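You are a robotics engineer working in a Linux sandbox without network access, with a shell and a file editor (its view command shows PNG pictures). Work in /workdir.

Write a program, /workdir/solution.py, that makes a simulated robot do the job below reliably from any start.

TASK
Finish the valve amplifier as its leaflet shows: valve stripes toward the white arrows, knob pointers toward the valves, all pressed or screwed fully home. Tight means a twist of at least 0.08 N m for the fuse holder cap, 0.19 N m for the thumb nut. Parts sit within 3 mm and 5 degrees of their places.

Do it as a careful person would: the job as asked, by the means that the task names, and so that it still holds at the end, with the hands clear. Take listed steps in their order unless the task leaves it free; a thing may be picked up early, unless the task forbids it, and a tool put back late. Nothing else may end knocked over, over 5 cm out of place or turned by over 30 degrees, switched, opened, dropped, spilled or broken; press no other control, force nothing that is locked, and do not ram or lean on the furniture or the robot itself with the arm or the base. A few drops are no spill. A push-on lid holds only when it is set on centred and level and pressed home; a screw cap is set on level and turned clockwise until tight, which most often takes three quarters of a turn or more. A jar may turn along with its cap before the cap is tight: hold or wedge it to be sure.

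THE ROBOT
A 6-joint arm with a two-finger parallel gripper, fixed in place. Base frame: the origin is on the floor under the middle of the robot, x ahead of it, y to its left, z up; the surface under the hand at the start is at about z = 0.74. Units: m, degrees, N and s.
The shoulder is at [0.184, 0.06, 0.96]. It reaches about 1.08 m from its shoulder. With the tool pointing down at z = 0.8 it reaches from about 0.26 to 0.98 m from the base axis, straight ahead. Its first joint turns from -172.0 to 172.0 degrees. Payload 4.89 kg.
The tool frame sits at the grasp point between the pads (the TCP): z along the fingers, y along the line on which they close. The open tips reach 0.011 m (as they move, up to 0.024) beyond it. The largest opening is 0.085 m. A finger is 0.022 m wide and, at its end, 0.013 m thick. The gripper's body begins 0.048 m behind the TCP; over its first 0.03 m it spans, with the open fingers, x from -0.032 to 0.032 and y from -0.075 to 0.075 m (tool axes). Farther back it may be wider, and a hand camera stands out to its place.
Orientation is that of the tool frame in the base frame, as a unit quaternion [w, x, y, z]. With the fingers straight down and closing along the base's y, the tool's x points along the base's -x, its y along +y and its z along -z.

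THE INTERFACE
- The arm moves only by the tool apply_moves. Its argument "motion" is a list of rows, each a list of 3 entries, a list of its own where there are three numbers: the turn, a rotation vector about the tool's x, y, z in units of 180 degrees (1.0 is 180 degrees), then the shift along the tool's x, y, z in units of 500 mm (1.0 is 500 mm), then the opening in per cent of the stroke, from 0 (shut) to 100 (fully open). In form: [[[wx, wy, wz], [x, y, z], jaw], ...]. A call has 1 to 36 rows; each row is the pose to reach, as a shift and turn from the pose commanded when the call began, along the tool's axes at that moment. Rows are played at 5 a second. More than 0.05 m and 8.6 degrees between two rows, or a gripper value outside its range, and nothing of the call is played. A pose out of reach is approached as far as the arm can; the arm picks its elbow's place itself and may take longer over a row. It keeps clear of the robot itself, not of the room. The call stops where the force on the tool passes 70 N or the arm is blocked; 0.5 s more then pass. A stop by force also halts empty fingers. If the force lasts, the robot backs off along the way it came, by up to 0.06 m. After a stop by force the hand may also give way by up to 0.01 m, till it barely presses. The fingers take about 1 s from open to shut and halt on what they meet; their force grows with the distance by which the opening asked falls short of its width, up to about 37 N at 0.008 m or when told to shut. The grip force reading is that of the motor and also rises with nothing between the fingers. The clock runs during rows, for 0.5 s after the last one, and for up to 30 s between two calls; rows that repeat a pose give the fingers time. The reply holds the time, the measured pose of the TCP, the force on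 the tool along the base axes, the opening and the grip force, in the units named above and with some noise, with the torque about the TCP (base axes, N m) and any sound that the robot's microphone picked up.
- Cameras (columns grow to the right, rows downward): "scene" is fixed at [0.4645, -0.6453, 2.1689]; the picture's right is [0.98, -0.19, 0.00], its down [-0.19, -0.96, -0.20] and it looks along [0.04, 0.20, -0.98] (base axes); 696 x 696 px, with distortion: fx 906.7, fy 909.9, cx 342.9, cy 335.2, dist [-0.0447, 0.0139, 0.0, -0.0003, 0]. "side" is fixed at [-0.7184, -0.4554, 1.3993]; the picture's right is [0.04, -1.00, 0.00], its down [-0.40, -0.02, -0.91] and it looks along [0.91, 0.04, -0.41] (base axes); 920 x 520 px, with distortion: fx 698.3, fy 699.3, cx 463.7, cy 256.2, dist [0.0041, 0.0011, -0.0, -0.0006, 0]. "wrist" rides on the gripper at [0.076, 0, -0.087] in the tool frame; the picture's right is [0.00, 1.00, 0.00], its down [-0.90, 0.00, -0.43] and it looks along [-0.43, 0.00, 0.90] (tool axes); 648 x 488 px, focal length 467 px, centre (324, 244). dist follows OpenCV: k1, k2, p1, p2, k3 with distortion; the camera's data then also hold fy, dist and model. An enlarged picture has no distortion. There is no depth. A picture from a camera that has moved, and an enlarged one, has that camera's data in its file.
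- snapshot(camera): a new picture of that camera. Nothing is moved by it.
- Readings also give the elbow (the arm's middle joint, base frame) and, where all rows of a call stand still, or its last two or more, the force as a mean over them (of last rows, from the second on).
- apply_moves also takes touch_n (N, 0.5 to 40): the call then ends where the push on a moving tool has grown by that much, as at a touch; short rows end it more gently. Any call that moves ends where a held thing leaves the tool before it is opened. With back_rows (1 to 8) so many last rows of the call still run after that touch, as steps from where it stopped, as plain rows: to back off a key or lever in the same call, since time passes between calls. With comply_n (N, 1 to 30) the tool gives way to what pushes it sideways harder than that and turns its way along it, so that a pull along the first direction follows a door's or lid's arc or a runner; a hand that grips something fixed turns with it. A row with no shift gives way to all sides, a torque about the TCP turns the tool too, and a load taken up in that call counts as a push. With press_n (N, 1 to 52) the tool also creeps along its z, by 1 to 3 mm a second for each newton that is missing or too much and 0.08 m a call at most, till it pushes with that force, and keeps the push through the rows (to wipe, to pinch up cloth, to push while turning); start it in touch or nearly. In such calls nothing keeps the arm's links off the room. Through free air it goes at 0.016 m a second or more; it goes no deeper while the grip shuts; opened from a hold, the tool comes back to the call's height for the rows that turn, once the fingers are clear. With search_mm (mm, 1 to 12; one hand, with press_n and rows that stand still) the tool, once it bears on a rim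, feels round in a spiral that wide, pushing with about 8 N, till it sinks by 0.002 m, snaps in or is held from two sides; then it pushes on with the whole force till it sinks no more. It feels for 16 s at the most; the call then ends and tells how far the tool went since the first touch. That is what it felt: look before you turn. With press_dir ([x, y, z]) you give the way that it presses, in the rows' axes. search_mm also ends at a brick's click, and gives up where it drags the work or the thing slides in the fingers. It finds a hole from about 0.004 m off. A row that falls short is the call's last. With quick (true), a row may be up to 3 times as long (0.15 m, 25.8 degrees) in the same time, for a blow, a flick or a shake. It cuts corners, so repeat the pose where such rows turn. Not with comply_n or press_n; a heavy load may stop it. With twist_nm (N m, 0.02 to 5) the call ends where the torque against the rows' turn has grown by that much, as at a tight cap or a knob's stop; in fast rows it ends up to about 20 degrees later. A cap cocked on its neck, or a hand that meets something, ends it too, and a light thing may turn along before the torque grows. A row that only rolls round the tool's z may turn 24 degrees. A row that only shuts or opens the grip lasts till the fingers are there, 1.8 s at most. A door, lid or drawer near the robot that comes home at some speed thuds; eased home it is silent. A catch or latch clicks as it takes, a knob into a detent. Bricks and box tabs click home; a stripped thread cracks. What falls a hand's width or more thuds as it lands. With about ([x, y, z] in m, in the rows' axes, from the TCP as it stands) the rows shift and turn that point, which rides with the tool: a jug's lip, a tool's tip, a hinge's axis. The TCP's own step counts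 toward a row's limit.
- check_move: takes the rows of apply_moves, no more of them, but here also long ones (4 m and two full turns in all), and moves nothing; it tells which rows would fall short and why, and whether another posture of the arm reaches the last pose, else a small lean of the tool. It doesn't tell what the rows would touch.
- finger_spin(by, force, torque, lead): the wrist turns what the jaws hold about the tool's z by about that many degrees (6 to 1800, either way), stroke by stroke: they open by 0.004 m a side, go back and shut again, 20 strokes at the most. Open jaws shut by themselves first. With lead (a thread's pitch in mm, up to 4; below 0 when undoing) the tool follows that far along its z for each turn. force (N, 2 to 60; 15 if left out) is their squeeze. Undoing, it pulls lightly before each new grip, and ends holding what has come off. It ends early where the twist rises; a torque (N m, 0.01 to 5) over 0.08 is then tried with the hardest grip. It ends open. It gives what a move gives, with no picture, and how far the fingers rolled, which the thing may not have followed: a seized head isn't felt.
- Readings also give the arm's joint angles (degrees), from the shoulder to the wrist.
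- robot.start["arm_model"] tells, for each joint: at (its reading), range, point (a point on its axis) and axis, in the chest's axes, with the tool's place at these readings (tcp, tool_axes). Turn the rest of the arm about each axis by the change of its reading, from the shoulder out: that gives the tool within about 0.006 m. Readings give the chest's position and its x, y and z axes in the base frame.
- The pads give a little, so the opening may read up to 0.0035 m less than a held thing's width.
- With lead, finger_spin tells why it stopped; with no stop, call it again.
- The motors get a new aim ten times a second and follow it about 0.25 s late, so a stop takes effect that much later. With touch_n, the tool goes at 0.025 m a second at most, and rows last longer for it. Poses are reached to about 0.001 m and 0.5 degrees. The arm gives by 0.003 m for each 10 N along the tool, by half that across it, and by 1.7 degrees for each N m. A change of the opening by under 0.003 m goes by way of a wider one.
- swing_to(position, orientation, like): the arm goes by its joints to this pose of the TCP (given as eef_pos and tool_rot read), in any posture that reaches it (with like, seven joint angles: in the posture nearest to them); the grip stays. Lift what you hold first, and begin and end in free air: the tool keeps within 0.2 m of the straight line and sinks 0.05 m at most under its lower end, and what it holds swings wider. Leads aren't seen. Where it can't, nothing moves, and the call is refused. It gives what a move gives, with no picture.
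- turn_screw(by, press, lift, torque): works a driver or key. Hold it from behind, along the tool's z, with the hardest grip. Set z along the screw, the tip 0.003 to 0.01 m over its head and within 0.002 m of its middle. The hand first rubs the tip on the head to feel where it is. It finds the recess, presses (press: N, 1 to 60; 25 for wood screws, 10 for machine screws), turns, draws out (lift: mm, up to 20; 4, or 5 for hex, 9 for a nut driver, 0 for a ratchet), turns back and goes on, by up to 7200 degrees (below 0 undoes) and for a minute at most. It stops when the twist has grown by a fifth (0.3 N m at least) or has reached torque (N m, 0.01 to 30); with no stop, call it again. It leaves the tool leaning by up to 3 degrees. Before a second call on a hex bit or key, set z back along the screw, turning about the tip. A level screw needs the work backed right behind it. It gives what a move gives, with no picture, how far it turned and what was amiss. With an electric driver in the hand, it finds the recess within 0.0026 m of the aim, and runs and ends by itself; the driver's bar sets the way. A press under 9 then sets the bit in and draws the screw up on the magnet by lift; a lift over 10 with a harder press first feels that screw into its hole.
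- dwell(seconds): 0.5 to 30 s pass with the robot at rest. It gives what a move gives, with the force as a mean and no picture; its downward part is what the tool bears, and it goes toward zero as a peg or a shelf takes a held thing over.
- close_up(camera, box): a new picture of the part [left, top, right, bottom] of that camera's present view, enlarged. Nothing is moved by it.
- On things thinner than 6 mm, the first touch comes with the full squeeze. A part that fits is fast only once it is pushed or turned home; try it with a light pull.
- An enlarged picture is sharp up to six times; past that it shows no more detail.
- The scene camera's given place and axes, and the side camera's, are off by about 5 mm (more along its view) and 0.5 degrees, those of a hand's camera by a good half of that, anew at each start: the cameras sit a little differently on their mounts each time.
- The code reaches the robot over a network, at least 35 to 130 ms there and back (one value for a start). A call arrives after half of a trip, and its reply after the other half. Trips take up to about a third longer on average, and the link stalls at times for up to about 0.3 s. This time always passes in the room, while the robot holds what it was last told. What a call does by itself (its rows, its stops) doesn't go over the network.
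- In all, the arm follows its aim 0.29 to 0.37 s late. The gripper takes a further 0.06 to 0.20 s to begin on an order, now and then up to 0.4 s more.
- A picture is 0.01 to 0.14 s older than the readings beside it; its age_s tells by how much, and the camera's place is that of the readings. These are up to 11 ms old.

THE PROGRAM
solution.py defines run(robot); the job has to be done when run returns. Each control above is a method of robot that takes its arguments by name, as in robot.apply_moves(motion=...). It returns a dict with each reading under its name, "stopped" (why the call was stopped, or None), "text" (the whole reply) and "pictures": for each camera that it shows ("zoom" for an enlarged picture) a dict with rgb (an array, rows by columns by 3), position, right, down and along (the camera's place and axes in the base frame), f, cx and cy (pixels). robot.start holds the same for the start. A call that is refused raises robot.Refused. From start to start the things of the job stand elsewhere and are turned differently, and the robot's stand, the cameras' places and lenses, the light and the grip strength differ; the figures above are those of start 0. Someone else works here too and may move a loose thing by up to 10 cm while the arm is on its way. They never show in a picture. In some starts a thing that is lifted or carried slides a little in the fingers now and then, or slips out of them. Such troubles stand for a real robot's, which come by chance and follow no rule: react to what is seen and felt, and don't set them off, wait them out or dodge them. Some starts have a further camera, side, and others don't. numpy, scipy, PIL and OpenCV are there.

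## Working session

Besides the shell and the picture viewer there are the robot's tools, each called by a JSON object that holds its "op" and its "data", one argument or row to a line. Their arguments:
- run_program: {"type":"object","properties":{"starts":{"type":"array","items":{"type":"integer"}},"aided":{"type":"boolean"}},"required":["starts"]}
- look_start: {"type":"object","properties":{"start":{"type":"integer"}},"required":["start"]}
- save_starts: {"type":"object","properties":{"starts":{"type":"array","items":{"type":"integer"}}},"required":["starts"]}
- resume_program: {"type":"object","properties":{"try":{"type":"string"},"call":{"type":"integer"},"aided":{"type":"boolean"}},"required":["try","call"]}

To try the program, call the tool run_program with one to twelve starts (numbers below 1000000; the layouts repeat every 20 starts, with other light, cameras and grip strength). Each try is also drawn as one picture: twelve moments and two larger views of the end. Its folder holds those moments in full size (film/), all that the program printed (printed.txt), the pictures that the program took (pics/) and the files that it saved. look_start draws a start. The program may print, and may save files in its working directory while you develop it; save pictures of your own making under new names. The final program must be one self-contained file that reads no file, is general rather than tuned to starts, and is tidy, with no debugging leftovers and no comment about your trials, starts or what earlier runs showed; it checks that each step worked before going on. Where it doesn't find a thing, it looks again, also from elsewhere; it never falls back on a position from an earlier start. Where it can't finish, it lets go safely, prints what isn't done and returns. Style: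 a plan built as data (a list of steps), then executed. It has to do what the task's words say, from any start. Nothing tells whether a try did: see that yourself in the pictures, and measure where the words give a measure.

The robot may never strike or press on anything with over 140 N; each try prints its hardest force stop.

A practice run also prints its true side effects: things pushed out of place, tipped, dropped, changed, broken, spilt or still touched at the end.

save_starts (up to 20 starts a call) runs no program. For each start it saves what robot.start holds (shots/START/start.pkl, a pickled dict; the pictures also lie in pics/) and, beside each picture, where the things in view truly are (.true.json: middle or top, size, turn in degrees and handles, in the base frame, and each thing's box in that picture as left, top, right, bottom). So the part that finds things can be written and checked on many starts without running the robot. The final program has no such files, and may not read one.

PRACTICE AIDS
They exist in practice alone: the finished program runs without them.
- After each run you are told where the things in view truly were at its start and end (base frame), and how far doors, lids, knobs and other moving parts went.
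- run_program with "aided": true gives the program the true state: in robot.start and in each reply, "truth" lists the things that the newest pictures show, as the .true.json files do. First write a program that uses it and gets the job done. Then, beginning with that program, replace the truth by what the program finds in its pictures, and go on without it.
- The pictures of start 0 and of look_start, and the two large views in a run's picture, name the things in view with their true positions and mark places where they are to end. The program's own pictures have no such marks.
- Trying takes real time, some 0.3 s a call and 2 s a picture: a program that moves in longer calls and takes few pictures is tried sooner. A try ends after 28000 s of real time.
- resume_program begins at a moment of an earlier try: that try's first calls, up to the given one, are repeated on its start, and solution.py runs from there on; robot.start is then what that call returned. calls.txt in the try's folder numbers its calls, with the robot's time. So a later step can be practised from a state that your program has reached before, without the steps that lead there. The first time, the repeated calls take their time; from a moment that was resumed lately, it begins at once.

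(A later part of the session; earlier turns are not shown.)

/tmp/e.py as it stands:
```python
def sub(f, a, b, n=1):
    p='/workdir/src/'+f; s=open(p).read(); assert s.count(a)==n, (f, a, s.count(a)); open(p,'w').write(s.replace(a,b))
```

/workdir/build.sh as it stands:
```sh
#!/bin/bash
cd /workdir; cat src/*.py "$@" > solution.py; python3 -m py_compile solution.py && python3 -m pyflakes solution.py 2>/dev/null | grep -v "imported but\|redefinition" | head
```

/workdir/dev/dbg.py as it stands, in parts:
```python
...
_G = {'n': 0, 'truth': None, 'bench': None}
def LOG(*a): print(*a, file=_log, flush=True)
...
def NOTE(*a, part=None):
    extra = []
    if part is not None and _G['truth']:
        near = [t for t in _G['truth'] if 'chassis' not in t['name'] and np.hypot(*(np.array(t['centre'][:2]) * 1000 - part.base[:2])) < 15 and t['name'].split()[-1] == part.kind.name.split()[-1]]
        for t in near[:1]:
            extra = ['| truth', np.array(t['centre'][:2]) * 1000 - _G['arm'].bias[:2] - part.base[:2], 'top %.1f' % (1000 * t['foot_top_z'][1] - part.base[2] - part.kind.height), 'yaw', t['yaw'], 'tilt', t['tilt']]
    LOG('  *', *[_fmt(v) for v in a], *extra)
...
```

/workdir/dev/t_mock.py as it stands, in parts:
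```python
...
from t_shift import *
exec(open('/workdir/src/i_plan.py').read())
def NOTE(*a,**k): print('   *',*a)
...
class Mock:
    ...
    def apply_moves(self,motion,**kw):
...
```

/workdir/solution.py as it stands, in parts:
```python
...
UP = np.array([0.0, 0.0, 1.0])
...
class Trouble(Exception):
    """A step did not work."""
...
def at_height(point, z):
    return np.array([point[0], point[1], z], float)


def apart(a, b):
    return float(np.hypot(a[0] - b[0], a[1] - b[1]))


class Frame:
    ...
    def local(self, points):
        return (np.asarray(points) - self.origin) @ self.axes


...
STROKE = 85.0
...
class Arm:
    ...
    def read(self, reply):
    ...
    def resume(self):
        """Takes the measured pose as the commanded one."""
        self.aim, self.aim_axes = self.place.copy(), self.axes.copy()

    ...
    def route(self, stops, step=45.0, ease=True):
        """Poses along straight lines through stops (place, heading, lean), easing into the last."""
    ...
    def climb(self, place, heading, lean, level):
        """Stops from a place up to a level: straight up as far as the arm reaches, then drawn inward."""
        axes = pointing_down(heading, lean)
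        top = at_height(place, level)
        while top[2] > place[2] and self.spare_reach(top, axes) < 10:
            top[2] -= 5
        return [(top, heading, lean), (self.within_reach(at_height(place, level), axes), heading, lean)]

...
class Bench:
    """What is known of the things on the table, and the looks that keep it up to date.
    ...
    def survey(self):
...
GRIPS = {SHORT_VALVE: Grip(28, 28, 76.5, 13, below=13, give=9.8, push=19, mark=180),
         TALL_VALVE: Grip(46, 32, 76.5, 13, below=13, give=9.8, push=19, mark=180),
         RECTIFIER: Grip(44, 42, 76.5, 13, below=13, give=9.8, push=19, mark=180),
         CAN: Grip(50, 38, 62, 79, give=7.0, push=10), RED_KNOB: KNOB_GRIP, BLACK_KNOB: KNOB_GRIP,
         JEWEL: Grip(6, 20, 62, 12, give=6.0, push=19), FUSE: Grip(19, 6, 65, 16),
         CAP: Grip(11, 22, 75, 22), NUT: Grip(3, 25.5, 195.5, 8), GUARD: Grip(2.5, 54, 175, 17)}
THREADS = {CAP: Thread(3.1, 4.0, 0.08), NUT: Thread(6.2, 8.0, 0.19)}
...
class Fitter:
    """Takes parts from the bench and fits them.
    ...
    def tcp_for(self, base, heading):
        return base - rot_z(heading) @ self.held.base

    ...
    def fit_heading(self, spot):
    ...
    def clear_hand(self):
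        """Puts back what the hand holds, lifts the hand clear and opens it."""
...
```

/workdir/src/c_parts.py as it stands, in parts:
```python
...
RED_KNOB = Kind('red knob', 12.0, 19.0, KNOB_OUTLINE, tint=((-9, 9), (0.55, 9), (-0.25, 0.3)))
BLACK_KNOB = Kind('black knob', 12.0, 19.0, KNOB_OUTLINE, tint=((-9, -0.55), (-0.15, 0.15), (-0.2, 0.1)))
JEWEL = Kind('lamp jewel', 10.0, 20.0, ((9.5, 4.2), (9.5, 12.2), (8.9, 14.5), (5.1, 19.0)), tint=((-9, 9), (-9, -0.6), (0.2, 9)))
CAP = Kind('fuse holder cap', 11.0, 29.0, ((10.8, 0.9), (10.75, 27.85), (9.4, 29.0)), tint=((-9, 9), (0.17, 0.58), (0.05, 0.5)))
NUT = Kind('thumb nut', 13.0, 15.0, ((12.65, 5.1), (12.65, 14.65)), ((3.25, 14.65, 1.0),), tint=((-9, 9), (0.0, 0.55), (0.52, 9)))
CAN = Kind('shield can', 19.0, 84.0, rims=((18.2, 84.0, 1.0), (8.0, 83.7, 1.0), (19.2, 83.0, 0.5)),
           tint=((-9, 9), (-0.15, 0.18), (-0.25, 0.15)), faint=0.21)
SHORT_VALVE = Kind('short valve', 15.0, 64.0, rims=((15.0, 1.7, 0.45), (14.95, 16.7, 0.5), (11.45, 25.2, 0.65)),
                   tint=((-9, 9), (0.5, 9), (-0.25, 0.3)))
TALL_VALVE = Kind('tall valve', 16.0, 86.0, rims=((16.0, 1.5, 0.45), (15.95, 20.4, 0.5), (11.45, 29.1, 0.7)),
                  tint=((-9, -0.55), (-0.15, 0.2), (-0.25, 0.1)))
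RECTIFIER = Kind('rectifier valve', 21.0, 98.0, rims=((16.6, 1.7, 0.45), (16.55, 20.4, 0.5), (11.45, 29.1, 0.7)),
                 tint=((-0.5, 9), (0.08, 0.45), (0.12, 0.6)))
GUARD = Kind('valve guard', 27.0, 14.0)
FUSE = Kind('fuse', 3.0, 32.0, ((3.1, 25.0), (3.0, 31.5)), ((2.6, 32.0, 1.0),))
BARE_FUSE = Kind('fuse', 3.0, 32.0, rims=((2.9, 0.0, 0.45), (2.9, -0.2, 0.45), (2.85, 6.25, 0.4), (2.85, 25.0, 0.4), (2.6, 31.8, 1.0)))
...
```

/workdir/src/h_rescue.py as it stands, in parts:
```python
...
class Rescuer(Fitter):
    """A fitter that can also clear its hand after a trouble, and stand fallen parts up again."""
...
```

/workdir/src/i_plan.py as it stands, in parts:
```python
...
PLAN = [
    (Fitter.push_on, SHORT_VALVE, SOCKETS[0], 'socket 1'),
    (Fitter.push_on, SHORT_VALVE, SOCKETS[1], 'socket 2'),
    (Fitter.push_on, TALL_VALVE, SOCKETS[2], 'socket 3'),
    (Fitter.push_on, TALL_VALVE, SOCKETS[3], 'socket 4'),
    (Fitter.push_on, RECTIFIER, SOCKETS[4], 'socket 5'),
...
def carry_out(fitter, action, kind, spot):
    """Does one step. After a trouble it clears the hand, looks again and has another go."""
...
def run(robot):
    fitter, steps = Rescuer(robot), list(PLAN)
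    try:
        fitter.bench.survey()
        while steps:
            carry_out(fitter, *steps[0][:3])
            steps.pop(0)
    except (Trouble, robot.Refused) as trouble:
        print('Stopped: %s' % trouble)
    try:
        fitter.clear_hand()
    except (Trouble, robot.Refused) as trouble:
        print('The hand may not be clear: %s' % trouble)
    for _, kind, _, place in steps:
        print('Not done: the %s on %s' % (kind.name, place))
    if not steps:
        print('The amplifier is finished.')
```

```bash
cd /workdir; cat > /tmp/ed1.py <<'EOF'
exec(open('/tmp/e.py').read())
sub('c_parts.py', "((2.6, 32.0, 1.0),))", "((2.6, 32.0, 1.0),), faint=0.27)")
sub('i_plan.py', """    except (Trouble, robot.Refused) as trouble:
        print('Stopped: %s' % trouble)
""", """    except Exception as trouble:
        print('Stopped: %s' % trouble)
        NOTE(traceback.format_exc())
""")
sub('i_plan.py', """    except (Trouble, robot.Refused) as trouble:
        print('The hand""", """    except Exception as trouble:
        print('The hand""")
EOF
python3 /tmp/ed1.py
cat > dev/x_rescue.py <<'EOF'

def FORCE(kind): return False
def let_fall(f, kind, spot, share):
    arm, bench = f.arm, f.bench
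    seat, heading = f.seat(kind, spot), (f.fit_heading(spot) if kind not in THREADS else bench.back)
    level = bench.table + bench.level
    stops = arm.climb(arm.aim, arm.heading, 0.0, level) + [(at_height(seat, level), heading, 0.0), (f.tcp_for(seat, heading) + UP * (GRIPS[kind].lead + 24), heading, 0.0)]
    poses = arm.route(stops, ease=False)
    k = max(int(share * len(poses)), 1)
    poses = poses[:k + 1] + poses[min(k, len(poses) - 1):][:1] * 3
    rows = [[list(Rotation.from_matrix(arm.aim_axes.T @ axes).as_rotvec() / np.pi), list(arm.aim_axes.T @ (place - arm.aim) / 500.0),
             0.0 if j < k - 1 else min(100.0, 100 * (GRIPS[kind].width + 10) / STROKE)] for j, (place, axes) in enumerate(poses)]
    arm.read(arm.robot.apply_moves(motion=rows[:36])); arm.resume(); arm.jaw = GRIPS[kind].width + 10; arm.slipped = True
    LOG('DROP', kind.name, 'at', bench.chassis.local(arm.place), k)
    raise Trouble('forced drop')
_set_on = Fitter.set_on
def set_on(self, spot):
    if _G['drops'] > 0:
        _G['drops'] -= 1
        let_fall(self, self.held.kind, spot, _G['rng'].random())
    return _set_on(self, spot)
Fitter.set_on = set_on
_locate = Bench.locate
def locate(self, kind, around):
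    match, part = _locate(self, kind, around)
    for t in _G['truth'] or ():
        c = 1000 * np.array(t['centre'])
        if apart(c, around) < 70 and 'chassis' not in t['name']: LOG('    truth', t['name'], self.chassis.local(c), 'tilt', t['tilt'], '| middle', self.chassis.local(part.base + part.axis * kind.height / 2))
    return match, part
Bench.locate = locate
def run(robot):
    rng = _G['rng'] = np.random.default_rng(int(1e4 * abs(robot.start['eef_pos'][0] + robot.start['eef_pos'][1])) + 11)
    f = Rescuer(robot); f.bench.survey(); out = []
    for action, kind, spot, _ in PLAN:
        if kind not in CHANCE: continue
        _G['drops'] = n = int(CHANCE[kind]) + int(rng.random() < CHANCE[kind] % 1)
        try:
            carry_out(f, action, kind, spot)
            if n: out.append('%s x%d ok' % (kind.name, n))
        except Exception as e:
            LOG(traceback.format_exc()); out.append('%s x%d FAILED' % (kind.name, n - _G['drops']))
            try: f.clear_hand()
            except Exception: LOG(traceback.format_exc())
            if kind is GUARD: break
    f.clear_hand(); print(out); LOG('RESULT', out)
_run = run
def run(robot):
    try: _run(robot)
    except Exception as e: LOG(traceback.format_exc()); print('failed', repr(e))
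def print(*a, _p=print):
    if 'forced' not in str(a[0]): _p(*a)
EOF
cat > /tmp/chance.py <<'EOF'
ATTEMPTS = 4
CHANCE = {SHORT_VALVE: 0, TALL_VALVE: 0, RECTIFIER: 0, CAN: 0.15, RED_KNOB: 0.1, BLACK_KNOB: 0.1, JEWEL: 0.15, FUSE: 0, CAP: 0.25, GUARD: 0, NUT: 1.0}
EOF
./build.sh dev/dbg.py dev/x_rescue.py /tmp/chance.py; python3 -c "
import os; os.chdir('/tmp'); exec(open('/workdir/solution.py').read()); print(len(SHAPES), CHANCE[NUT])"
```

```text
9 1.0
```

{"op": "run_program", "data": {
  "starts": [120,121,122,123,124,125,126,127,128,129,130,131],
  "aided": true
}}

```text
start 120: the program crashed; ended at 0 s after 0 calls; force stops 0; side effects: none; picture: runs/027_start120/film.png
truly, at the start (base frame, m): amplifier chassis middle [0.527, -0.407, 0.841], turned -147.0 degrees; fuse middle [0.571, -0.081, 0.76], turned -133.0 degrees; valve guard middle [0.802, -0.134, 0.747], turned -41.0 degrees; short preamp valve middle [0.608, -0.117, 0.785], turned -118.0 degrees; valve shield can middle [0.42, -0.634, 0.782], turned -123.0 degrees; short preamp valve middle [0.69, -0.194, 0.785], turned -153.0 degrees; valve shield can middle [0.386, -0.705, 0.782], turned -139.0 degrees; tall power valve middle [0.649, -0.155, 0.796], turned -158.0 degrees; tall power valve middle [0.771, -0.271, 0.796], turned -123.0 degrees; bulbous rectifier valve middle [0.73, -0.232, 0.802], turned -103.0 degrees; pointer knob middle [0.305, -0.351, 0.749], turned -106.0 degrees; pointer knob middle [0.233, -0.644, 0.749], turned -138.0 degrees; pointer knob middle [0.232, -0.424, 0.749], turned -108.0 degrees; pointer knob middle [0.201, -0.57, 0.749], turned -71.0 degrees; lamp jewel middle [0.288, -0.406, 0.75], turned -127.0 degrees; fuse holder cap middle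 [0.292, -0.609, 0.755], turned -100.0 degrees
truly, at the end (base frame, m): amplifier chassis middle [0.527, -0.407, 0.841], turned -147.0 degrees; fuse middle [0.571, -0.081, 0.76], turned -133.0 degrees; valve guard middle [0.802, -0.134, 0.747], turned -41.0 degrees; short preamp valve middle [0.608, -0.117, 0.785], turned -118.0 degrees; valve shield can middle [0.42, -0.634, 0.782], turned -123.0 degrees; short preamp valve middle [0.69, -0.194, 0.785], turned -153.0 degrees; valve shield can middle [0.386, -0.705, 0.782], turned -139.0 degrees; tall power valve middle [0.649, -0.155, 0.796], turned -158.0 degrees; tall power valve middle [0.771, -0.271, 0.796], turned -123.0 degrees; bulbous rectifier valve middle [0.73, -0.232, 0.802], turned -103.0 degrees; pointer knob middle [0.305, -0.351, 0.749], turned -106.0 degrees; pointer knob middle [0.233, -0.644, 0.749], turned -138.0 degrees; pointer knob middle [0.232, -0.424, 0.749], turned -108.0 degrees; pointer knob middle [0.201, -0.57, 0.749], turned -71.0 degrees; lamp jewel middle [0.288, -0.406, 0.75], turned -127.0 degrees; fuse holder cap middle [0.292, -0.609, 0.755], turned -100.0 degrees
Traceback (most recent call last):
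  File "solution.py", line 2195, in run
    try: _run(robot)
         ~~~~^^^^^^^
  File "solution.py", line 2180, in run
    f = Rescuer(robot); f.bench.survey(); out = []
  File "solution.py", line 1465, in __init__
    self.arm = Arm(robot)
               ~~~^^^^^^^
  File "solution.py", line 913, in __init__
    self.read(robot.start)
    ~~~~~~~~~^^^^^^^^^^^^^
  File "solution.py", line 2128, in _read
    if new and not _G.get('quiet'): SAY(self, _who())
                                    ~~~^^^^^^^^^^^^^^
  File "solution.py", line 2123, in SAY
    LOG(tag, 't', r['clock'], p, 'h %.1f' % wrap(bearing(a.axes[:, 1]) - 90 - (ch.yaw + 90 if ch is not None else 0)), 'F', a.force, 'Tz', r['wrist_torque'][2], 'w %.1f' % a.width, r['grip_force'], extra or '')
    ~~~^^^^^^^^^^^^^^^^^^^^^^^^^^^^^^^^^^^^^^^^^^^^^^^^^^^^^^^^^^^^^^^^^^^^^^^^^^^^^^^^^^^^^^^^^^^^^^^^^^^^^^^^^^^^^^^^^^^^^^^^^^^^^^^^^^^^^^^^^^^^^^^^^^^^^^^^^^^^^^^^^^^^^^^^^^^^^^^^^^^^^^^^^^^^^^^^^^^^^^^^^^^
  File "solution.py", line 2108, in LOG
    def LOG(*a): print(*a, file=_log, flush=True)
                 ~~~~~^^^^^^^^^^^^^^^^^^^^^^^^^^^
TypeError: print() got an unexpected keyword argument 'file'

During handling of the above exception, another exception occurred:

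Traceback (most recent call last):
  File "solution.py", line 2196, in run
    except Exception as e: LOG(traceback.format_exc()); print('failed', repr(e))
                           ~~~^^^^^^^^^^^^^^^^^^^^^^^^
  File "solution.py", line 2108, in LOG
    def LOG(*a): print(*a, file=_log, flush=True)
                 ~~~~~^^^^^^^^^^^^^^^^^^^^^^^^^^^
TypeError: print() got an unexpected keyword argument 'file'

start 121: the program crashed; ended at 0 s after 0 calls; force stops 0; side effects: none; picture: runs/027_start121/film.png
truly, at the start (base frame, m): amplifier chassis middle [0.479, -0.37, 0.841], turned -128.0 degrees; fuse middle [0.565, -0.114, 0.76], turned -133.0 degrees; valve guard middle [0.808, -0.141, 0.747], turned -49.0 degrees; short preamp valve middle [0.603, -0.15, 0.785], turned -118.0 degrees; valve shield can middle [0.43, -0.686, 0.782], turned -146.0 degrees; short preamp valve middle [0.685, -0.226, 0.785], turned -153.0 degrees; valve shield can middle [0.364, -0.621, 0.782], turned -132.0 degrees; tall power valve middle [0.644, -0.188, 0.796], turned -158.0 degrees; tall power valve middle [0.767, -0.302, 0.796], turned -123.0 degrees; bulbous rectifier valve middle [0.726, -0.264, 0.802], turned -103.0 degrees; pointer knob middle [0.222, -0.425, 0.749], turned -105.0 degrees; pointer knob middle [0.158, -0.521, 0.749], turned -167.0 degrees; pointer knob middle [0.267, -0.531, 0.749], turned -114.0 degrees; pointer knob middle [0.201, -0.488, 0.749], turned -127.0 degrees; lamp jewel middle [0.304, -0.561, 0.75], turned -153.0 degrees; fuse holder cap middle [0.233, -0.629, 0.755], turned -144.0 degrees
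truly, at the end (base frame, m): amplifier chassis middle [0.479, -0.37, 0.841], turned -128.0 degrees; fuse middle [0.565, -0.114, 0.76], turned -133.0 degrees; valve guard middle [0.808, -0.141, 0.747], turned -49.0 degrees; short preamp valve middle [0.603, -0.15, 0.785], turned -118.0 degrees; valve shield can middle [0.43, -0.686, 0.782], turned -146.0 degrees; short preamp valve middle [0.685, -0.226, 0.785], turned -153.0 degrees; valve shield can middle [0.364, -0.621, 0.782], turned -132.0 degrees; tall power valve middle [0.644, -0.188, 0.796], turned -158.0 degrees; tall power valve middle [0.767, -0.302, 0.796], turned -123.0 degrees; bulbous rectifier valve middle [0.726, -0.264, 0.802], turned -103.0 degrees; pointer knob middle [0.222, -0.425, 0.749], turned -105.0 degrees; pointer knob middle [0.158, -0.521, 0.749], turned -167.0 degrees; pointer knob middle [0.267, -0.531, 0.749], turned -114.0 degrees; pointer knob middle [0.201, -0.488, 0.749], turned -127.0 degrees; lamp jewel middle [0.304, -0.561, 0.75], turned -153.0 degrees; fuse holder cap middle [0.233, -0.629, 0.755], turned -144.0 degrees
Traceback (most recent call last):
  File "solution.py", line 2195, in run
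    try: _run(robot)
         ~~~~^^^^^^^
  File "solution.py", line 2180, in run
    f = Rescuer(robot); f.bench.survey(); out = []
  File "solution.py", line 1465, in __init__
    self.arm = Arm(robot)
               ~~~^^^^^^^
  File "solution.py", line 913, in __init__
    self.read(robot.start)
    ~~~~~~~~~^^^^^^^^^^^^^
  File "solution.py", line 2128, in _read
    if new and not _G.get('quiet'): SAY(self, _who())
                                    ~~~^^^^^^^^^^^^^^
  File "solution.py", line 2123, in SAY
    LOG(tag, 't', r['clock'], p, 'h %.1f' % wrap(bearing(a.axes[:, 1]) - 90 - (ch.yaw + 90 if ch is not None else 0)), 'F', a.force, 'Tz', r['wrist_torque'][2], 'w %.1f' % a.width, r['grip_force'], extra or '')
    ~~~^^^^^^^^^^^^^^^^^^^^^^^^^^^^^^^^^^^^^^^^^^^^^^^^^^^^^^^^^^^^^^^^^^^^^^^^^^^^^^^^^^^^^^^^^^^^^^^^^^^^^^^^^^^^^^^^^^^^^^^^^^^^^^^^^^^^^^^^^^^^^^^^^^^^^^^^^^^^^^^^^^^^^^^^^^^^^^^^^^^^^^^^^^^^^^^^^^^^^^^^^^^
  File "solution.py", line 2108, in LOG
    def LOG(*a): print(*a, file=_log, flush=True)
                 ~~~~~^^^^^^^^^^^^^^^^^^^^^^^^^^^
TypeError: print() got an unexpected keyword argument 'file'

During handling of the above exception, another exception occurred:

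Traceback (most recent call last):
  File "solution.py", line 2196, in run
    except Exception as e: LOG(traceback.format_exc()); print('failed', repr(e))
                           ~~~^^^^^^^^^^^^^^^^^^^^^^^^
  File "solution.py", line 2108, in LOG
    def LOG(*a): print(*a, file=_log, flush=True)
                 ~~~~~^^^^^^^^^^^^^^^^^^^^^^^^^^^
TypeError: print() got an unexpected keyword argument 'file'

start 122: the program crashed; ended at 0 s after 0 calls; force stops 0; side effects: none; picture: runs/027_start122/film.png
truly, at the start (base frame, m): amplifier chassis middle [0.474, -0.365, 0.841], turned -151.0 degrees; fuse middle [0.659, -0.169, 0.76], turned -134.0 degrees; valve guard middle [0.804, -0.163, 0.747], turned -37.0 degrees; short preamp valve middle [0.696, -0.205, 0.785], turned -119.0 degrees; valve shield can middle [0.398, -0.66, 0.782], turned -134.0 degrees; short preamp valve middle [0.777, -0.283, 0.785], turned -154.0 degrees; valve shield can middle [0.339, -0.711, 0.782], turned -118.0 degrees; tall power valve middle [0.737, -0.244, 0.796], turned -159.0 degrees; tall power valve middle [0.858, -0.36, 0.796], turned -124.0 degrees; bulbous rectifier valve middle [0.817, -0.321, 0.802], turned -104.0 degrees; pointer knob middle [0.219, -0.449, 0.749], turned -126.0 degrees; pointer knob middle [0.176, -0.477, 0.749], turned 171.0 degrees; pointer knob middle [0.266, -0.5, 0.749], turned -149.0 degrees; pointer knob middle [0.169, -0.542, 0.749], turned -108.0 degrees; lamp jewel middle [0.241, -0.536, 0.75], turned -116.0 degrees; fuse holder cap middle [0.28, -0.583, 0.755], turned -122.0 degrees
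truly, at the end (base frame, m): amplifier chassis middle [0.474, -0.365, 0.841], turned -151.0 degrees; fuse middle [0.659, -0.169, 0.76], turned -134.0 degrees; valve guard middle [0.804, -0.163, 0.747], turned -37.0 degrees; short preamp valve middle [0.696, -0.205, 0.785], turned -119.0 degrees; valve shield can middle [0.398, -0.66, 0.782], turned -134.0 degrees; short preamp valve middle [0.777, -0.283, 0.785], turned -154.0 degrees; valve shield can middle [0.339, -0.711, 0.782], turned -118.0 degrees; tall power valve middle [0.737, -0.244, 0.796], turned -159.0 degrees; tall power valve middle [0.858, -0.36, 0.796], turned -124.0 degrees; bulbous rectifier valve middle [0.817, -0.321, 0.802], turned -104.0 degrees; pointer knob middle [0.219, -0.449, 0.749], turned -126.0 degrees; pointer knob middle [0.176, -0.477, 0.749], turned 171.0 degrees; pointer knob middle [0.266, -0.5, 0.749], turned -149.0 degrees; pointer knob middle [0.169, -0.542, 0.749], turned -108.0 degrees; lamp jewel middle [0.241, -0.536, 0.75], turned -116.0 degrees; fuse holder cap middle [0.28, -0.583, 0.755], turned -122.0 degrees
Traceback (most recent call last):
  File "solution.py", line 2195, in run
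    try: _run(robot)
         ~~~~^^^^^^^
  File "solution.py", line 2180, in run
    f = Rescuer(robot); f.bench.survey(); out = []
  File "solution.py", line 1465, in __init__
    self.arm = Arm(robot)
               ~~~^^^^^^^
  File "solution.py", line 913, in __init__
    self.read(robot.start)
    ~~~~~~~~~^^^^^^^^^^^^^
  File "solution.py", line 2128, in _read
    if new and not _G.get('quiet'): SAY(self, _who())
                                    ~~~^^^^^^^^^^^^^^
  File "solution.py", line 2123, in SAY
    LOG(tag, 't', r['clock'], p, 'h %.1f' % wrap(bearing(a.axes[:, 1]) - 90 - (ch.yaw + 90 if ch is not None else 0)), 'F', a.force, 'Tz', r['wrist_torque'][2], 'w %.1f' % a.width, r['grip_force'], extra or '')
    ~~~^^^^^^^^^^^^^^^^^^^^^^^^^^^^^^^^^^^^^^^^^^^^^^^^^^^^^^^^^^^^^^^^^^^^^^^^^^^^^^^^^^^^^^^^^^^^^^^^^^^^^^^^^^^^^^^^^^^^^^^^^^^^^^^^^^^^^^^^^^^^^^^^^^^^^^^^^^^^^^^^^^^^^^^^^^^^^^^^^^^^^^^^^^^^^^^^^^^^^^^^^^^
  File "solution.py", line 2108, in LOG
    def LOG(*a): print(*a, file=_log, flush=True)
                 ~~~~~^^^^^^^^^^^^^^^^^^^^^^^^^^^
TypeError: print() got an unexpected keyword argument 'file'

During handling of the above exception, another exception occurred:

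Traceback (most recent call last):
  File "solution.py", line 2196, in run
    except Exception as e: LOG(traceback.format_exc()); print('failed', repr(e))
                           ~~~^^^^^^^^^^^^^^^^^^^^^^^^
  File "solution.py", line 2108, in LOG
    def LOG(*a): print(*a, file=_log, flush=True)
                 ~~~~~^^^^^^^^^^^^^^^^^^^^^^^^^^^
TypeError: print() got an unexpected keyword argument 'file'

start 123: the program crashed; ended at 0 s after 0 calls; force stops 0; side effects: none; picture: runs/027_start123/film.png
truly, at the start (base frame, m): amplifier chassis middle [0.539, -0.305, 0.841], turned -97.0 degrees; fuse middle [0.48, -0.045, 0.76], turned -93.0 degrees; valve guard middle [0.549, 0.069, 0.747], turned -4.0 degrees; short preamp valve middle [0.532, -0.048, 0.785], turned -78.0 degrees; valve shield can middle [0.581, -0.643, 0.782], turned -94.0 degrees; short preamp valve middle [0.644, -0.053, 0.785], turned -113.0 degrees; valve shield can middle [0.695, -0.551, 0.782], turned -117.0 degrees; tall power valve middle [0.588, -0.05, 0.796], turned -118.0 degrees; tall power valve middle [0.756, -0.059, 0.796], turned -83.0 degrees; bulbous rectifier valve middle [0.7, -0.056, 0.802], turned -63.0 degrees; pointer knob middle [0.522, -0.631, 0.749], turned -57.0 degrees; pointer knob middle [0.394, -0.524, 0.749], turned -93.0 degrees; pointer knob middle [0.44, -0.591, 0.749], turned -103.0 degrees; pointer knob middle [0.414, -0.659, 0.749], turned -52.0 degrees; lamp jewel middle [0.507, -0.566, 0.75], turned -63.0 degrees; fuse holder cap middle [0.521, -0.688, 0.755], turned -109.0 degrees
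truly, at the end (base frame, m): amplifier chassis middle [0.539, -0.305, 0.841], turned -97.0 degrees; fuse middle [0.48, -0.045, 0.76], turned -93.0 degrees; valve guard middle [0.549, 0.069, 0.747], turned -4.0 degrees; short preamp valve middle [0.532, -0.048, 0.785], turned -78.0 degrees; valve shield can middle [0.581, -0.643, 0.782], turned -94.0 degrees; short preamp valve middle [0.644, -0.053, 0.785], turned -113.0 degrees; valve shield can middle [0.695, -0.551, 0.782], turned -117.0 degrees; tall power valve middle [0.588, -0.05, 0.796], turned -118.0 degrees; tall power valve middle [0.756, -0.059, 0.796], turned -83.0 degrees; bulbous rectifier valve middle [0.7, -0.056, 0.802], turned -63.0 degrees; pointer knob middle [0.522, -0.631, 0.749], turned -57.0 degrees; pointer knob middle [0.394, -0.524, 0.749], turned -93.0 degrees; pointer knob middle [0.44, -0.591, 0.749], turned -103.0 degrees; pointer knob middle [0.414, -0.659, 0.749], turned -52.0 degrees; lamp jewel middle [0.507, -0.566, 0.75], turned -63.0 degrees; fuse holder cap middle [0.521, -0.688, 0.755], turned -109.0 degrees
Traceback (most recent call last):
  File "solution.py", line 2195, in run
    try: _run(robot)
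         ~~~~^^^^^^^
  File "solution.py", line 2180, in run
    f = Rescuer(robot); f.bench.survey(); out = []
  File "solution.py", line 1465, in __init__
    self.arm = Arm(robot)
               ~~~^^^^^^^
  File "solution.py", line 913, in __init__
    self.read(robot.start)
    ~~~~~~~~~^^^^^^^^^^^^^
  File "solution.py", line 2128, in _read
    if new and not _G.get('quiet'): SAY(self, _who())
                                    ~~~^^^^^^^^^^^^^^
  File "solution.py", line 2123, in SAY
    LOG(tag, 't', r['clock'], p, 'h %.1f' % wrap(bearing(a.axes[:, 1]) - 90 - (ch.yaw + 90 if ch is not None else 0)), 'F', a.force, 'Tz', r['wrist_torque'][2], 'w %.1f' % a.width, r['grip_force'], extra or '')
    ~~~^^^^^^^^^^^^^^^^^^^^^^^^^^^^^^^^^^^^^^^^^^^^^^^^^^^^^^^^^^^^^^^^^^^^^^^^^^^^^^^^^^^^^^^^^^^^^^^^^^^^^^^^^^^^^^^^^^^^^^^^^^^^^^^^^^^^^^^^^^^^^^^^^^^^^^^^^^^^^^^^^^^^^^^^^^^^^^^^^^^^^^^^^^^^^^^^^^^^^^^^^^^
  File "solution.py", line 2108, in LOG
    def LOG(*a): print(*a, file=_log, flush=True)
                 ~~~~~^^^^^^^^^^^^^^^^^^^^^^^^^^^
TypeError: print() got an unexpected keyword argument 'file'

During handling of the above exception, another exception occurred:

Traceback (most recent call last):
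  File "solution.py", line 2196, in run
    except Exception as e: LOG(traceback.format_exc()); print('failed', repr(e))
                           ~~~^^^^^^^^^^^^^^^^^^^^^^^^
  File "solution.py", line 2108, in LOG
    def LOG(*a): print(*a, file=_log, flush=True)
                 ~~~~~^^^^^^^^^^^^^^^^^^^^^^^^^^^
TypeError: print() got an unexpected keyword argument 'file'

start 124: the program crashed; ended at 0 s after 0 calls; force stops 0; side effects: none; picture: runs/027_start124/film.png
truly, at the start (base frame, m): amplifier chassis middle [0.541, -0.396, 0.841], turned -135.0 degrees; fuse middle [0.596, -0.121, 0.76], turned -134.0 degrees; valve guard middle [0.779, -0.186, 0.747], turned -46.0 degrees; short preamp valve middle [0.634, -0.158, 0.785], turned -119.0 degrees; valve shield can middle [0.409, -0.658, 0.782], turned -145.0 degrees; short preamp valve middle [0.714, -0.236, 0.785], turned -154.0 degrees; valve shield can middle [0.396, -0.738, 0.782], turned -101.0 degrees; tall power valve middle [0.674, -0.197, 0.796], turned -159.0 degrees; tall power valve middle [0.794, -0.314, 0.796], turned -124.0 degrees; bulbous rectifier valve middle [0.754, -0.275, 0.802], turned -104.0 degrees; pointer knob middle [0.333, -0.405, 0.749], turned -88.0 degrees; pointer knob middle [0.349, -0.508, 0.749], turned -145.0 degrees; pointer knob middle [0.244, -0.42, 0.749], turned -155.0 degrees; pointer knob middle [0.216, -0.491, 0.749], turned -124.0 degrees; lamp jewel middle [0.287, -0.581, 0.75], turned -160.0 degrees; fuse holder cap middle [0.241, -0.645, 0.755], turned -155.0 degrees
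truly, at the end (base frame, m): amplifier chassis middle [0.541, -0.396, 0.841], turned -135.0 degrees; fuse middle [0.596, -0.121, 0.76], turned -134.0 degrees; valve guard middle [0.779, -0.186, 0.747], turned -46.0 degrees; short preamp valve middle [0.634, -0.158, 0.785], turned -119.0 degrees; valve shield can middle [0.409, -0.658, 0.782], turned -145.0 degrees; short preamp valve middle [0.714, -0.236, 0.785], turned -154.0 degrees; valve shield can middle [0.396, -0.738, 0.782], turned -101.0 degrees; tall power valve middle [0.674, -0.197, 0.796], turned -159.0 degrees; tall power valve middle [0.794, -0.314, 0.796], turned -124.0 degrees; bulbous rectifier valve middle [0.754, -0.275, 0.802], turned -104.0 degrees; pointer knob middle [0.333, -0.405, 0.749], turned -88.0 degrees; pointer knob middle [0.349, -0.508, 0.749], turned -145.0 degrees; pointer knob middle [0.244, -0.42, 0.749], turned -155.0 degrees; pointer knob middle [0.216, -0.491, 0.749], turned -124.0 degrees; lamp jewel middle [0.287, -0.581, 0.75], turned -160.0 degrees; fuse holder cap middle [0.241, -0.645, 0.755], turned -155.0 degrees
Traceback (most recent call last):
  File "solution.py", line 2195, in run
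    try: _run(robot)
         ~~~~^^^^^^^
  File "solution.py", line 2180, in run
    f = Rescuer(robot); f.bench.survey(); out = []
  File "solution.py", line 1465, in __init__
    self.arm = Arm(robot)
               ~~~^^^^^^^
  File "solution.py", line 913, in __init__
    self.read(robot.start)
    ~~~~~~~~~^^^^^^^^^^^^^
  File "solution.py", line 2128, in _read
    if new and not _G.get('quiet'): SAY(self, _who())
                                    ~~~^^^^^^^^^^^^^^
  File "solution.py", line 2123, in SAY
    LOG(tag, 't', r['clock'], p, 'h %.1f' % wrap(bearing(a.axes[:, 1]) - 90 - (ch.yaw + 90 if ch is not None else 0)), 'F', a.force, 'Tz', r['wrist_torque'][2], 'w %.1f' % a.width, r['grip_force'], extra or '')
    ~~~^^^^^^^^^^^^^^^^^^^^^^^^^^^^^^^^^^^^^^^^^^^^^^^^^^^^^^^^^^^^^^^^^^^^^^^^^^^^^^^^^^^^^^^^^^^^^^^^^^^^^^^^^^^^^^^^^^^^^^^^^^^^^^^^^^^^^^^^^^^^^^^^^^^^^^^^^^^^^^^^^^^^^^^^^^^^^^^^^^^^^^^^^^^^^^^^^^^^^^^^^^^
  File "solution.py", line 2108, in LOG
    def LOG(*a): print(*a, file=_log, flush=True)
                 ~~~~~^^^^^^^^^^^^^^^^^^^^^^^^^^^
TypeError: print() got an unexpected keyword argument 'file'

During handling of the above exception, another exception occurred:

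Traceback (most recent call last):
  File "solution.py", line 2196, in run
    except Exception as e: LOG(traceback.format_exc()); print('failed', repr(e))
                           ~~~^^^^^^^^^^^^^^^^^^^^^^^^
  File "solution.py", line 2108, in LOG
    def LOG(*a): print(*a, file=_log, flush=True)
                 ~~~~~^^^^^^^^^^^^^^^^^^^^^^^^^^^
TypeError: print() got an unexpected keyword argument 'file'

start 125: the program crashed; ended at 0 s after 0 calls; force stops 0; side effects: none; picture: runs/027_start125/film.png
truly, at the start (base frame, m): amplifier chassis middle [0.487, -0.402, 0.841], turned -127.0 degrees; fuse middle [0.59, -0.12, 0.76], turned -132.0 degrees; valve guard middle [0.792, -0.144, 0.747], turned -49.0 degrees; short preamp valve middle [0.628, -0.154, 0.785], turned -117.0 degrees; valve shield can middle [0.505, -0.616, 0.782], turned -122.0 degrees; short preamp valve middle [0.712, -0.229, 0.785], turned -152.0 degrees; valve shield can middle [0.403, -0.738, 0.782], turned -143.0 degrees; tall power valve middle [0.67, -0.191, 0.796], turned -157.0 degrees; tall power valve middle [0.796, -0.303, 0.796], turned -122.0 degrees; bulbous rectifier valve middle [0.754, -0.266, 0.802], turned -102.0 degrees; pointer knob middle [0.211, -0.471, 0.749], turned -100.0 degrees; pointer knob middle [0.151, -0.526, 0.749], turned -177.0 degrees; pointer knob middle [0.266, -0.498, 0.749], turned -127.0 degrees; pointer knob middle [0.181, -0.58, 0.749], turned -89.0 degrees; lamp jewel middle [0.394, -0.625, 0.75], turned -144.0 degrees; fuse holder cap middle [0.265, -0.602, 0.755], turned -146.0 degrees
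truly, at the end (base frame, m): amplifier chassis middle [0.487, -0.402, 0.841], turned -127.0 degrees; fuse middle [0.59, -0.12, 0.76], turned -132.0 degrees; valve guard middle [0.792, -0.144, 0.747], turned -49.0 degrees; short preamp valve middle [0.628, -0.154, 0.785], turned -117.0 degrees; valve shield can middle [0.505, -0.616, 0.782], turned -122.0 degrees; short preamp valve middle [0.712, -0.229, 0.785], turned -152.0 degrees; valve shield can middle [0.403, -0.738, 0.782], turned -143.0 degrees; tall power valve middle [0.67, -0.191, 0.796], turned -157.0 degrees; tall power valve middle [0.796, -0.303, 0.796], turned -122.0 degrees; bulbous rectifier valve middle [0.754, -0.266, 0.802], turned -102.0 degrees; pointer knob middle [0.211, -0.471, 0.749], turned -100.0 degrees; pointer knob middle [0.151, -0.526, 0.749], turned -177.0 degrees; pointer knob middle [0.266, -0.498, 0.749], turned -127.0 degrees; pointer knob middle [0.181, -0.58, 0.749], turned -89.0 degrees; lamp jewel middle [0.394, -0.625, 0.75], turned -144.0 degrees; fuse holder cap middle [0.265, -0.602, 0.755], turned -146.0 degrees
Traceback (most recent call last):
  File "solution.py", line 2195, in run
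    try: _run(robot)
         ~~~~^^^^^^^
  File "solution.py", line 2180, in run
    f = Rescuer(robot); f.bench.survey(); out = []
  File "solution.py", line 1465, in __init__
    self.arm = Arm(robot)
               ~~~^^^^^^^
  File "solution.py", line 913, in __init__
    self.read(robot.start)
    ~~~~~~~~~^^^^^^^^^^^^^
  File "solution.py", line 2128, in _read
    if new and not _G.get('quiet'): SAY(self, _who())
                                    ~~~^^^^^^^^^^^^^^
  File "solution.py", line 2123, in SAY
    LOG(tag, 't', r['clock'], p, 'h %.1f' % wrap(bearing(a.axes[:, 1]) - 90 - (ch.yaw + 90 if ch is not None else 0)), 'F', a.force, 'Tz', r['wrist_torque'][2], 'w %.1f' % a.width, r['grip_force'], extra or '')
    ~~~^^^^^^^^^^^^^^^^^^^^^^^^^^^^^^^^^^^^^^^^^^^^^^^^^^^^^^^^^^^^^^^^^^^^^^^^^^^^^^^^^^^^^^^^^^^^^^^^^^^^^^^^^^^^^^^^^^^^^^^^^^^^^^^^^^^^^^^^^^^^^^^^^^^^^^^^^^^^^^^^^^^^^^^^^^^^^^^^^^^^^^^^^^^^^^^^^^^^^^^^^^^
  File "solution.py", line 2108, in LOG
    def LOG(*a): print(*a, file=_log, flush=True)
                 ~~~~~^^^^^^^^^^^^^^^^^^^^^^^^^^^
TypeError: print() got an unexpected keyword argument 'file'

During handling of the above exception, another exception occurred:

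Traceback (most recent call last):
  File "solution.py", line 2196, in run
    except Exception as e: LOG(traceback.format_exc()); print('failed', repr(e))
                           ~~~^^^^^^^^^^^^^^^^^^^^^^^^
  File "solution.py", line 2108, in LOG
    def LOG(*a): print(*a, file=_log, flush=True)
                 ~~~~~^^^^^^^^^^^^^^^^^^^^^^^^^^^
TypeError: print() got an unexpected keyword argument 'file'

start 126: the program crashed; ended at 0 s after 0 calls; force stops 0; side effects: none; picture: runs/027_start126/film.png
truly, at the start (base frame, m): amplifier chassis middle [0.456, -0.344, 0.841], turned -133.0 degrees; fuse middle [0.627, -0.123, 0.76], turned -137.0 degrees; valve guard middle [0.762, -0.118, 0.747], turned -43.0 degrees; short preamp valve middle [0.663, -0.161, 0.785], turned -122.0 degrees; valve shield can middle [0.318, -0.653, 0.782], turned -146.0 degrees; short preamp valve middle [0.739, -0.243, 0.785], turned -157.0 degrees; valve shield can middle [0.329, -0.744, 0.782], turned -160.0 degrees; tall power valve middle [0.701, -0.202, 0.796], turned -162.0 degrees; tall power valve middle [0.816, -0.324, 0.796], turned -127.0 degrees; bulbous rectifier valve middle [0.778, -0.284, 0.802], turned -107.0 degrees; pointer knob middle [0.218, -0.426, 0.749], turned -93.0 degrees; pointer knob middle [0.266, -0.469, 0.749], turned 160.0 degrees; pointer knob middle [0.305, -0.511, 0.749], turned -115.0 degrees; pointer knob middle [0.2, -0.542, 0.749], turned -113.0 degrees; lamp jewel middle [0.293, -0.561, 0.75], turned -137.0 degrees; fuse holder cap middle [0.374, -0.562, 0.755], turned -129.0 degrees
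truly, at the end (base frame, m): amplifier chassis middle [0.456, -0.344, 0.841], turned -133.0 degrees; fuse middle [0.627, -0.123, 0.76], turned -137.0 degrees; valve guard middle [0.762, -0.118, 0.747], turned -43.0 degrees; short preamp valve middle [0.663, -0.161, 0.785], turned -122.0 degrees; valve shield can middle [0.318, -0.653, 0.782], turned -146.0 degrees; short preamp valve middle [0.739, -0.243, 0.785], turned -157.0 degrees; valve shield can middle [0.329, -0.744, 0.782], turned -160.0 degrees; tall power valve middle [0.701, -0.202, 0.796], turned -162.0 degrees; tall power valve middle [0.816, -0.324, 0.796], turned -127.0 degrees; bulbous rectifier valve middle [0.778, -0.284, 0.802], turned -107.0 degrees; pointer knob middle [0.218, -0.426, 0.749], turned -93.0 degrees; pointer knob middle [0.266, -0.469, 0.749], turned 160.0 degrees; pointer knob middle [0.305, -0.511, 0.749], turned -115.0 degrees; pointer knob middle [0.2, -0.542, 0.749], turned -113.0 degrees; lamp jewel middle [0.293, -0.561, 0.75], turned -137.0 degrees; fuse holder cap middle [0.374, -0.562, 0.755], turned -129.0 degrees
Traceback (most recent call last):
  File "solution.py", line 2195, in run
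    try: _run(robot)
         ~~~~^^^^^^^
  File "solution.py", line 2180, in run
    f = Rescuer(robot); f.bench.survey(); out = []
  File "solution.py", line 1465, in __init__
    self.arm = Arm(robot)
               ~~~^^^^^^^
  File "solution.py", line 913, in __init__
    self.read(robot.start)
    ~~~~~~~~~^^^^^^^^^^^^^
  File "solution.py", line 2128, in _read
    if new and not _G.get('quiet'): SAY(self, _who())
                                    ~~~^^^^^^^^^^^^^^
  File "solution.py", line 2123, in SAY
    LOG(tag, 't', r['clock'], p, 'h %.1f' % wrap(bearing(a.axes[:, 1]) - 90 - (ch.yaw + 90 if ch is not None else 0)), 'F', a.force, 'Tz', r['wrist_torque'][2], 'w %.1f' % a.width, r['grip_force'], extra or '')
    ~~~^^^^^^^^^^^^^^^^^^^^^^^^^^^^^^^^^^^^^^^^^^^^^^^^^^^^^^^^^^^^^^^^^^^^^^^^^^^^^^^^^^^^^^^^^^^^^^^^^^^^^^^^^^^^^^^^^^^^^^^^^^^^^^^^^^^^^^^^^^^^^^^^^^^^^^^^^^^^^^^^^^^^^^^^^^^^^^^^^^^^^^^^^^^^^^^^^^^^^^^^^^^
  File "solution.py", line 2108, in LOG
    def LOG(*a): print(*a, file=_log, flush=True)
                 ~~~~~^^^^^^^^^^^^^^^^^^^^^^^^^^^
TypeError: print() got an unexpected keyword argument 'file'

During handling of the above exception, another exception occurred:

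Traceback (most recent call last):
  File "solution.py", line 2196, in run
    except Exception as e: LOG(traceback.format_exc()); print('failed', repr(e))
                           ~~~^^^^^^^^^^^^^^^^^^^^^^^^
  File "solution.py", line 2108, in LOG
    def LOG(*a): print(*a, file=_log, flush=True)
                 ~~~~~^^^^^^^^^^^^^^^^^^^^^^^^^^^
TypeError: print() got an unexpected keyword argument 'file'

start 127: the program crashed; ended at 0 s after 0 calls; force stops 0; side effects: none; picture: runs/027_start127/film.png
truly, at the start (base frame, m): amplifier chassis middle [0.5, -0.395, 0.841], turned -147.0 degrees; fuse middle [0.582, -0.114, 0.76], turned -137.0 degrees; valve guard middle [0.798, -0.153, 0.747], turned -53.0 degrees; short preamp valve middle [0.618, -0.152, 0.785], turned -122.0 degrees; valve shield can middle [0.312, -0.645, 0.782], turned -138.0 degrees; short preamp valve middle [0.695, -0.233, 0.785], turned -157.0 degrees; valve shield can middle [0.378, -0.68, 0.782], turned -128.0 degrees; tall power valve middle [0.657, -0.193, 0.796], turned -162.0 degrees; tall power valve middle [0.772, -0.315, 0.796], turned -127.0 degrees; bulbous rectifier valve middle [0.734, -0.274, 0.802], turned -107.0 degrees; pointer knob middle [0.22, -0.462, 0.749], turned -93.0 degrees; pointer knob middle [0.179, -0.54, 0.749], turned -161.0 degrees; pointer knob middle [0.282, -0.523, 0.749], turned -147.0 degrees; pointer knob middle [0.245, -0.579, 0.749], turned -106.0 degrees; lamp jewel middle [0.335, -0.564, 0.75], turned -140.0 degrees; fuse holder cap middle [0.271, -0.616, 0.755], turned -140.0 degrees
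truly, at the end (base frame, m): amplifier chassis middle [0.5, -0.395, 0.841], turned -147.0 degrees; fuse middle [0.582, -0.114, 0.76], turned -137.0 degrees; valve guard middle [0.798, -0.153, 0.747], turned -53.0 degrees; short preamp valve middle [0.618, -0.152, 0.785], turned -122.0 degrees; valve shield can middle [0.312, -0.645, 0.782], turned -138.0 degrees; short preamp valve middle [0.695, -0.233, 0.785], turned -157.0 degrees; valve shield can middle [0.378, -0.68, 0.782], turned -128.0 degrees; tall power valve middle [0.657, -0.193, 0.796], turned -162.0 degrees; tall power valve middle [0.772, -0.315, 0.796], turned -127.0 degrees; bulbous rectifier valve middle [0.734, -0.274, 0.802], turned -107.0 degrees; pointer knob middle [0.22, -0.462, 0.749], turned -93.0 degrees; pointer knob middle [0.179, -0.54, 0.749], turned -161.0 degrees; pointer knob middle [0.282, -0.523, 0.749], turned -147.0 degrees; pointer knob middle [0.245, -0.579, 0.749], turned -106.0 degrees; lamp jewel middle [0.335, -0.564, 0.75], turned -140.0 degrees; fuse holder cap middle [0.271, -0.616, 0.755], turned -140.0 degrees
Traceback (most recent call last):
  File "solution.py", line 2195, in run
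    try: _run(robot)
         ~~~~^^^^^^^
  File "solution.py", line 2180, in run
    f = Rescuer(robot); f.bench.survey(); out = []
  File "solution.py", line 1465, in __init__
    self.arm = Arm(robot)
               ~~~^^^^^^^
  File "solution.py", line 913, in __init__
    self.read(robot.start)
    ~~~~~~~~~^^^^^^^^^^^^^
  File "solution.py", line 2128, in _read
    if new and not _G.get('quiet'): SAY(self, _who())
                                    ~~~^^^^^^^^^^^^^^
  File "solution.py", line 2123, in SAY
    LOG(tag, 't', r['clock'], p, 'h %.1f' % wrap(bearing(a.axes[:, 1]) - 90 - (ch.yaw + 90 if ch is not None else 0)), 'F', a.force, 'Tz', r['wrist_torque'][2], 'w %.1f' % a.width, r['grip_force'], extra or '')
    ~~~^^^^^^^^^^^^^^^^^^^^^^^^^^^^^^^^^^^^^^^^^^^^^^^^^^^^^^^^^^^^^^^^^^^^^^^^^^^^^^^^^^^^^^^^^^^^^^^^^^^^^^^^^^^^^^^^^^^^^^^^^^^^^^^^^^^^^^^^^^^^^^^^^^^^^^^^^^^^^^^^^^^^^^^^^^^^^^^^^^^^^^^^^^^^^^^^^^^^^^^^^^^
  File "solution.py", line 2108, in LOG
    def LOG(*a): print(*a, file=_log, flush=True)
                 ~~~~~^^^^^^^^^^^^^^^^^^^^^^^^^^^
TypeError: print() got an unexpected keyword argument 'file'

During handling of the above exception, another exception occurred:

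Traceback (most recent call last):
  File "solution.py", line 2196, in run
    except Exception as e: LOG(traceback.format_exc()); print('failed', repr(e))
                           ~~~^^^^^^^^^^^^^^^^^^^^^^^^
  File "solution.py", line 2108, in LOG
    def LOG(*a): print(*a, file=_log, flush=True)
                 ~~~~~^^^^^^^^^^^^^^^^^^^^^^^^^^^
TypeError: print() got an unexpected keyword argument 'file'

start 128: the program crashed; ended at 0 s after 0 calls; force stops 0; side effects: none; picture: runs/027_start128/film.png
truly, at the start (base frame, m): amplifier chassis middle [0.463, -0.331, 0.841], turned -141.0 degrees; fuse middle [0.618, -0.128, 0.76], turned -136.0 degrees; valve guard middle [0.767, -0.101, 0.747], turned -51.0 degrees; short preamp valve middle [0.654, -0.166, 0.785], turned -121.0 degrees; valve shield can middle [0.392, -0.643, 0.782], turned -127.0 degrees; short preamp valve middle [0.731, -0.247, 0.785], turned -156.0 degrees; valve shield can middle [0.333, -0.692, 0.782], turned -162.0 degrees; tall power valve middle [0.693, -0.206, 0.796], turned -161.0 degrees; tall power valve middle [0.808, -0.328, 0.796], turned -126.0 degrees; bulbous rectifier valve middle [0.77, -0.288, 0.802], turned -106.0 degrees; pointer knob middle [0.253, -0.465, 0.749], turned -107.0 degrees; pointer knob middle [0.202, -0.612, 0.749], turned -174.0 degrees; pointer knob middle [0.35, -0.59, 0.749], turned -125.0 degrees; pointer knob middle [0.175, -0.538, 0.749], turned -75.0 degrees; lamp jewel middle [0.299, -0.479, 0.75], turned -140.0 degrees; fuse holder cap middle [0.28, -0.666, 0.755], turned -115.0 degrees
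truly, at the end (base frame, m): amplifier chassis middle [0.463, -0.331, 0.841], turned -141.0 degrees; fuse middle [0.618, -0.128, 0.76], turned -136.0 degrees; valve guard middle [0.767, -0.101, 0.747], turned -51.0 degrees; short preamp valve middle [0.654, -0.166, 0.785], turned -121.0 degrees; valve shield can middle [0.392, -0.643, 0.782], turned -127.0 degrees; short preamp valve middle [0.731, -0.247, 0.785], turned -156.0 degrees; valve shield can middle [0.333, -0.692, 0.782], turned -162.0 degrees; tall power valve middle [0.693, -0.206, 0.796], turned -161.0 degrees; tall power valve middle [0.808, -0.328, 0.796], turned -126.0 degrees; bulbous rectifier valve middle [0.77, -0.288, 0.802], turned -106.0 degrees; pointer knob middle [0.253, -0.465, 0.749], turned -107.0 degrees; pointer knob middle [0.202, -0.612, 0.749], turned -174.0 degrees; pointer knob middle [0.35, -0.59, 0.749], turned -125.0 degrees; pointer knob middle [0.175, -0.538, 0.749], turned -75.0 degrees; lamp jewel middle [0.299, -0.479, 0.75], turned -140.0 degrees; fuse holder cap middle [0.28, -0.666, 0.755], turned -115.0 degrees
Traceback (most recent call last):
  File "solution.py", line 2195, in run
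    try: _run(robot)
         ~~~~^^^^^^^
  File "solution.py", line 2180, in run
    f = Rescuer(robot); f.bench.survey(); out = []
  File "solution.py", line 1465, in __init__
    self.arm = Arm(robot)
               ~~~^^^^^^^
  File "solution.py", line 913, in __init__
    self.read(robot.start)
    ~~~~~~~~~^^^^^^^^^^^^^
  File "solution.py", line 2128, in _read
    if new and not _G.get('quiet'): SAY(self, _who())
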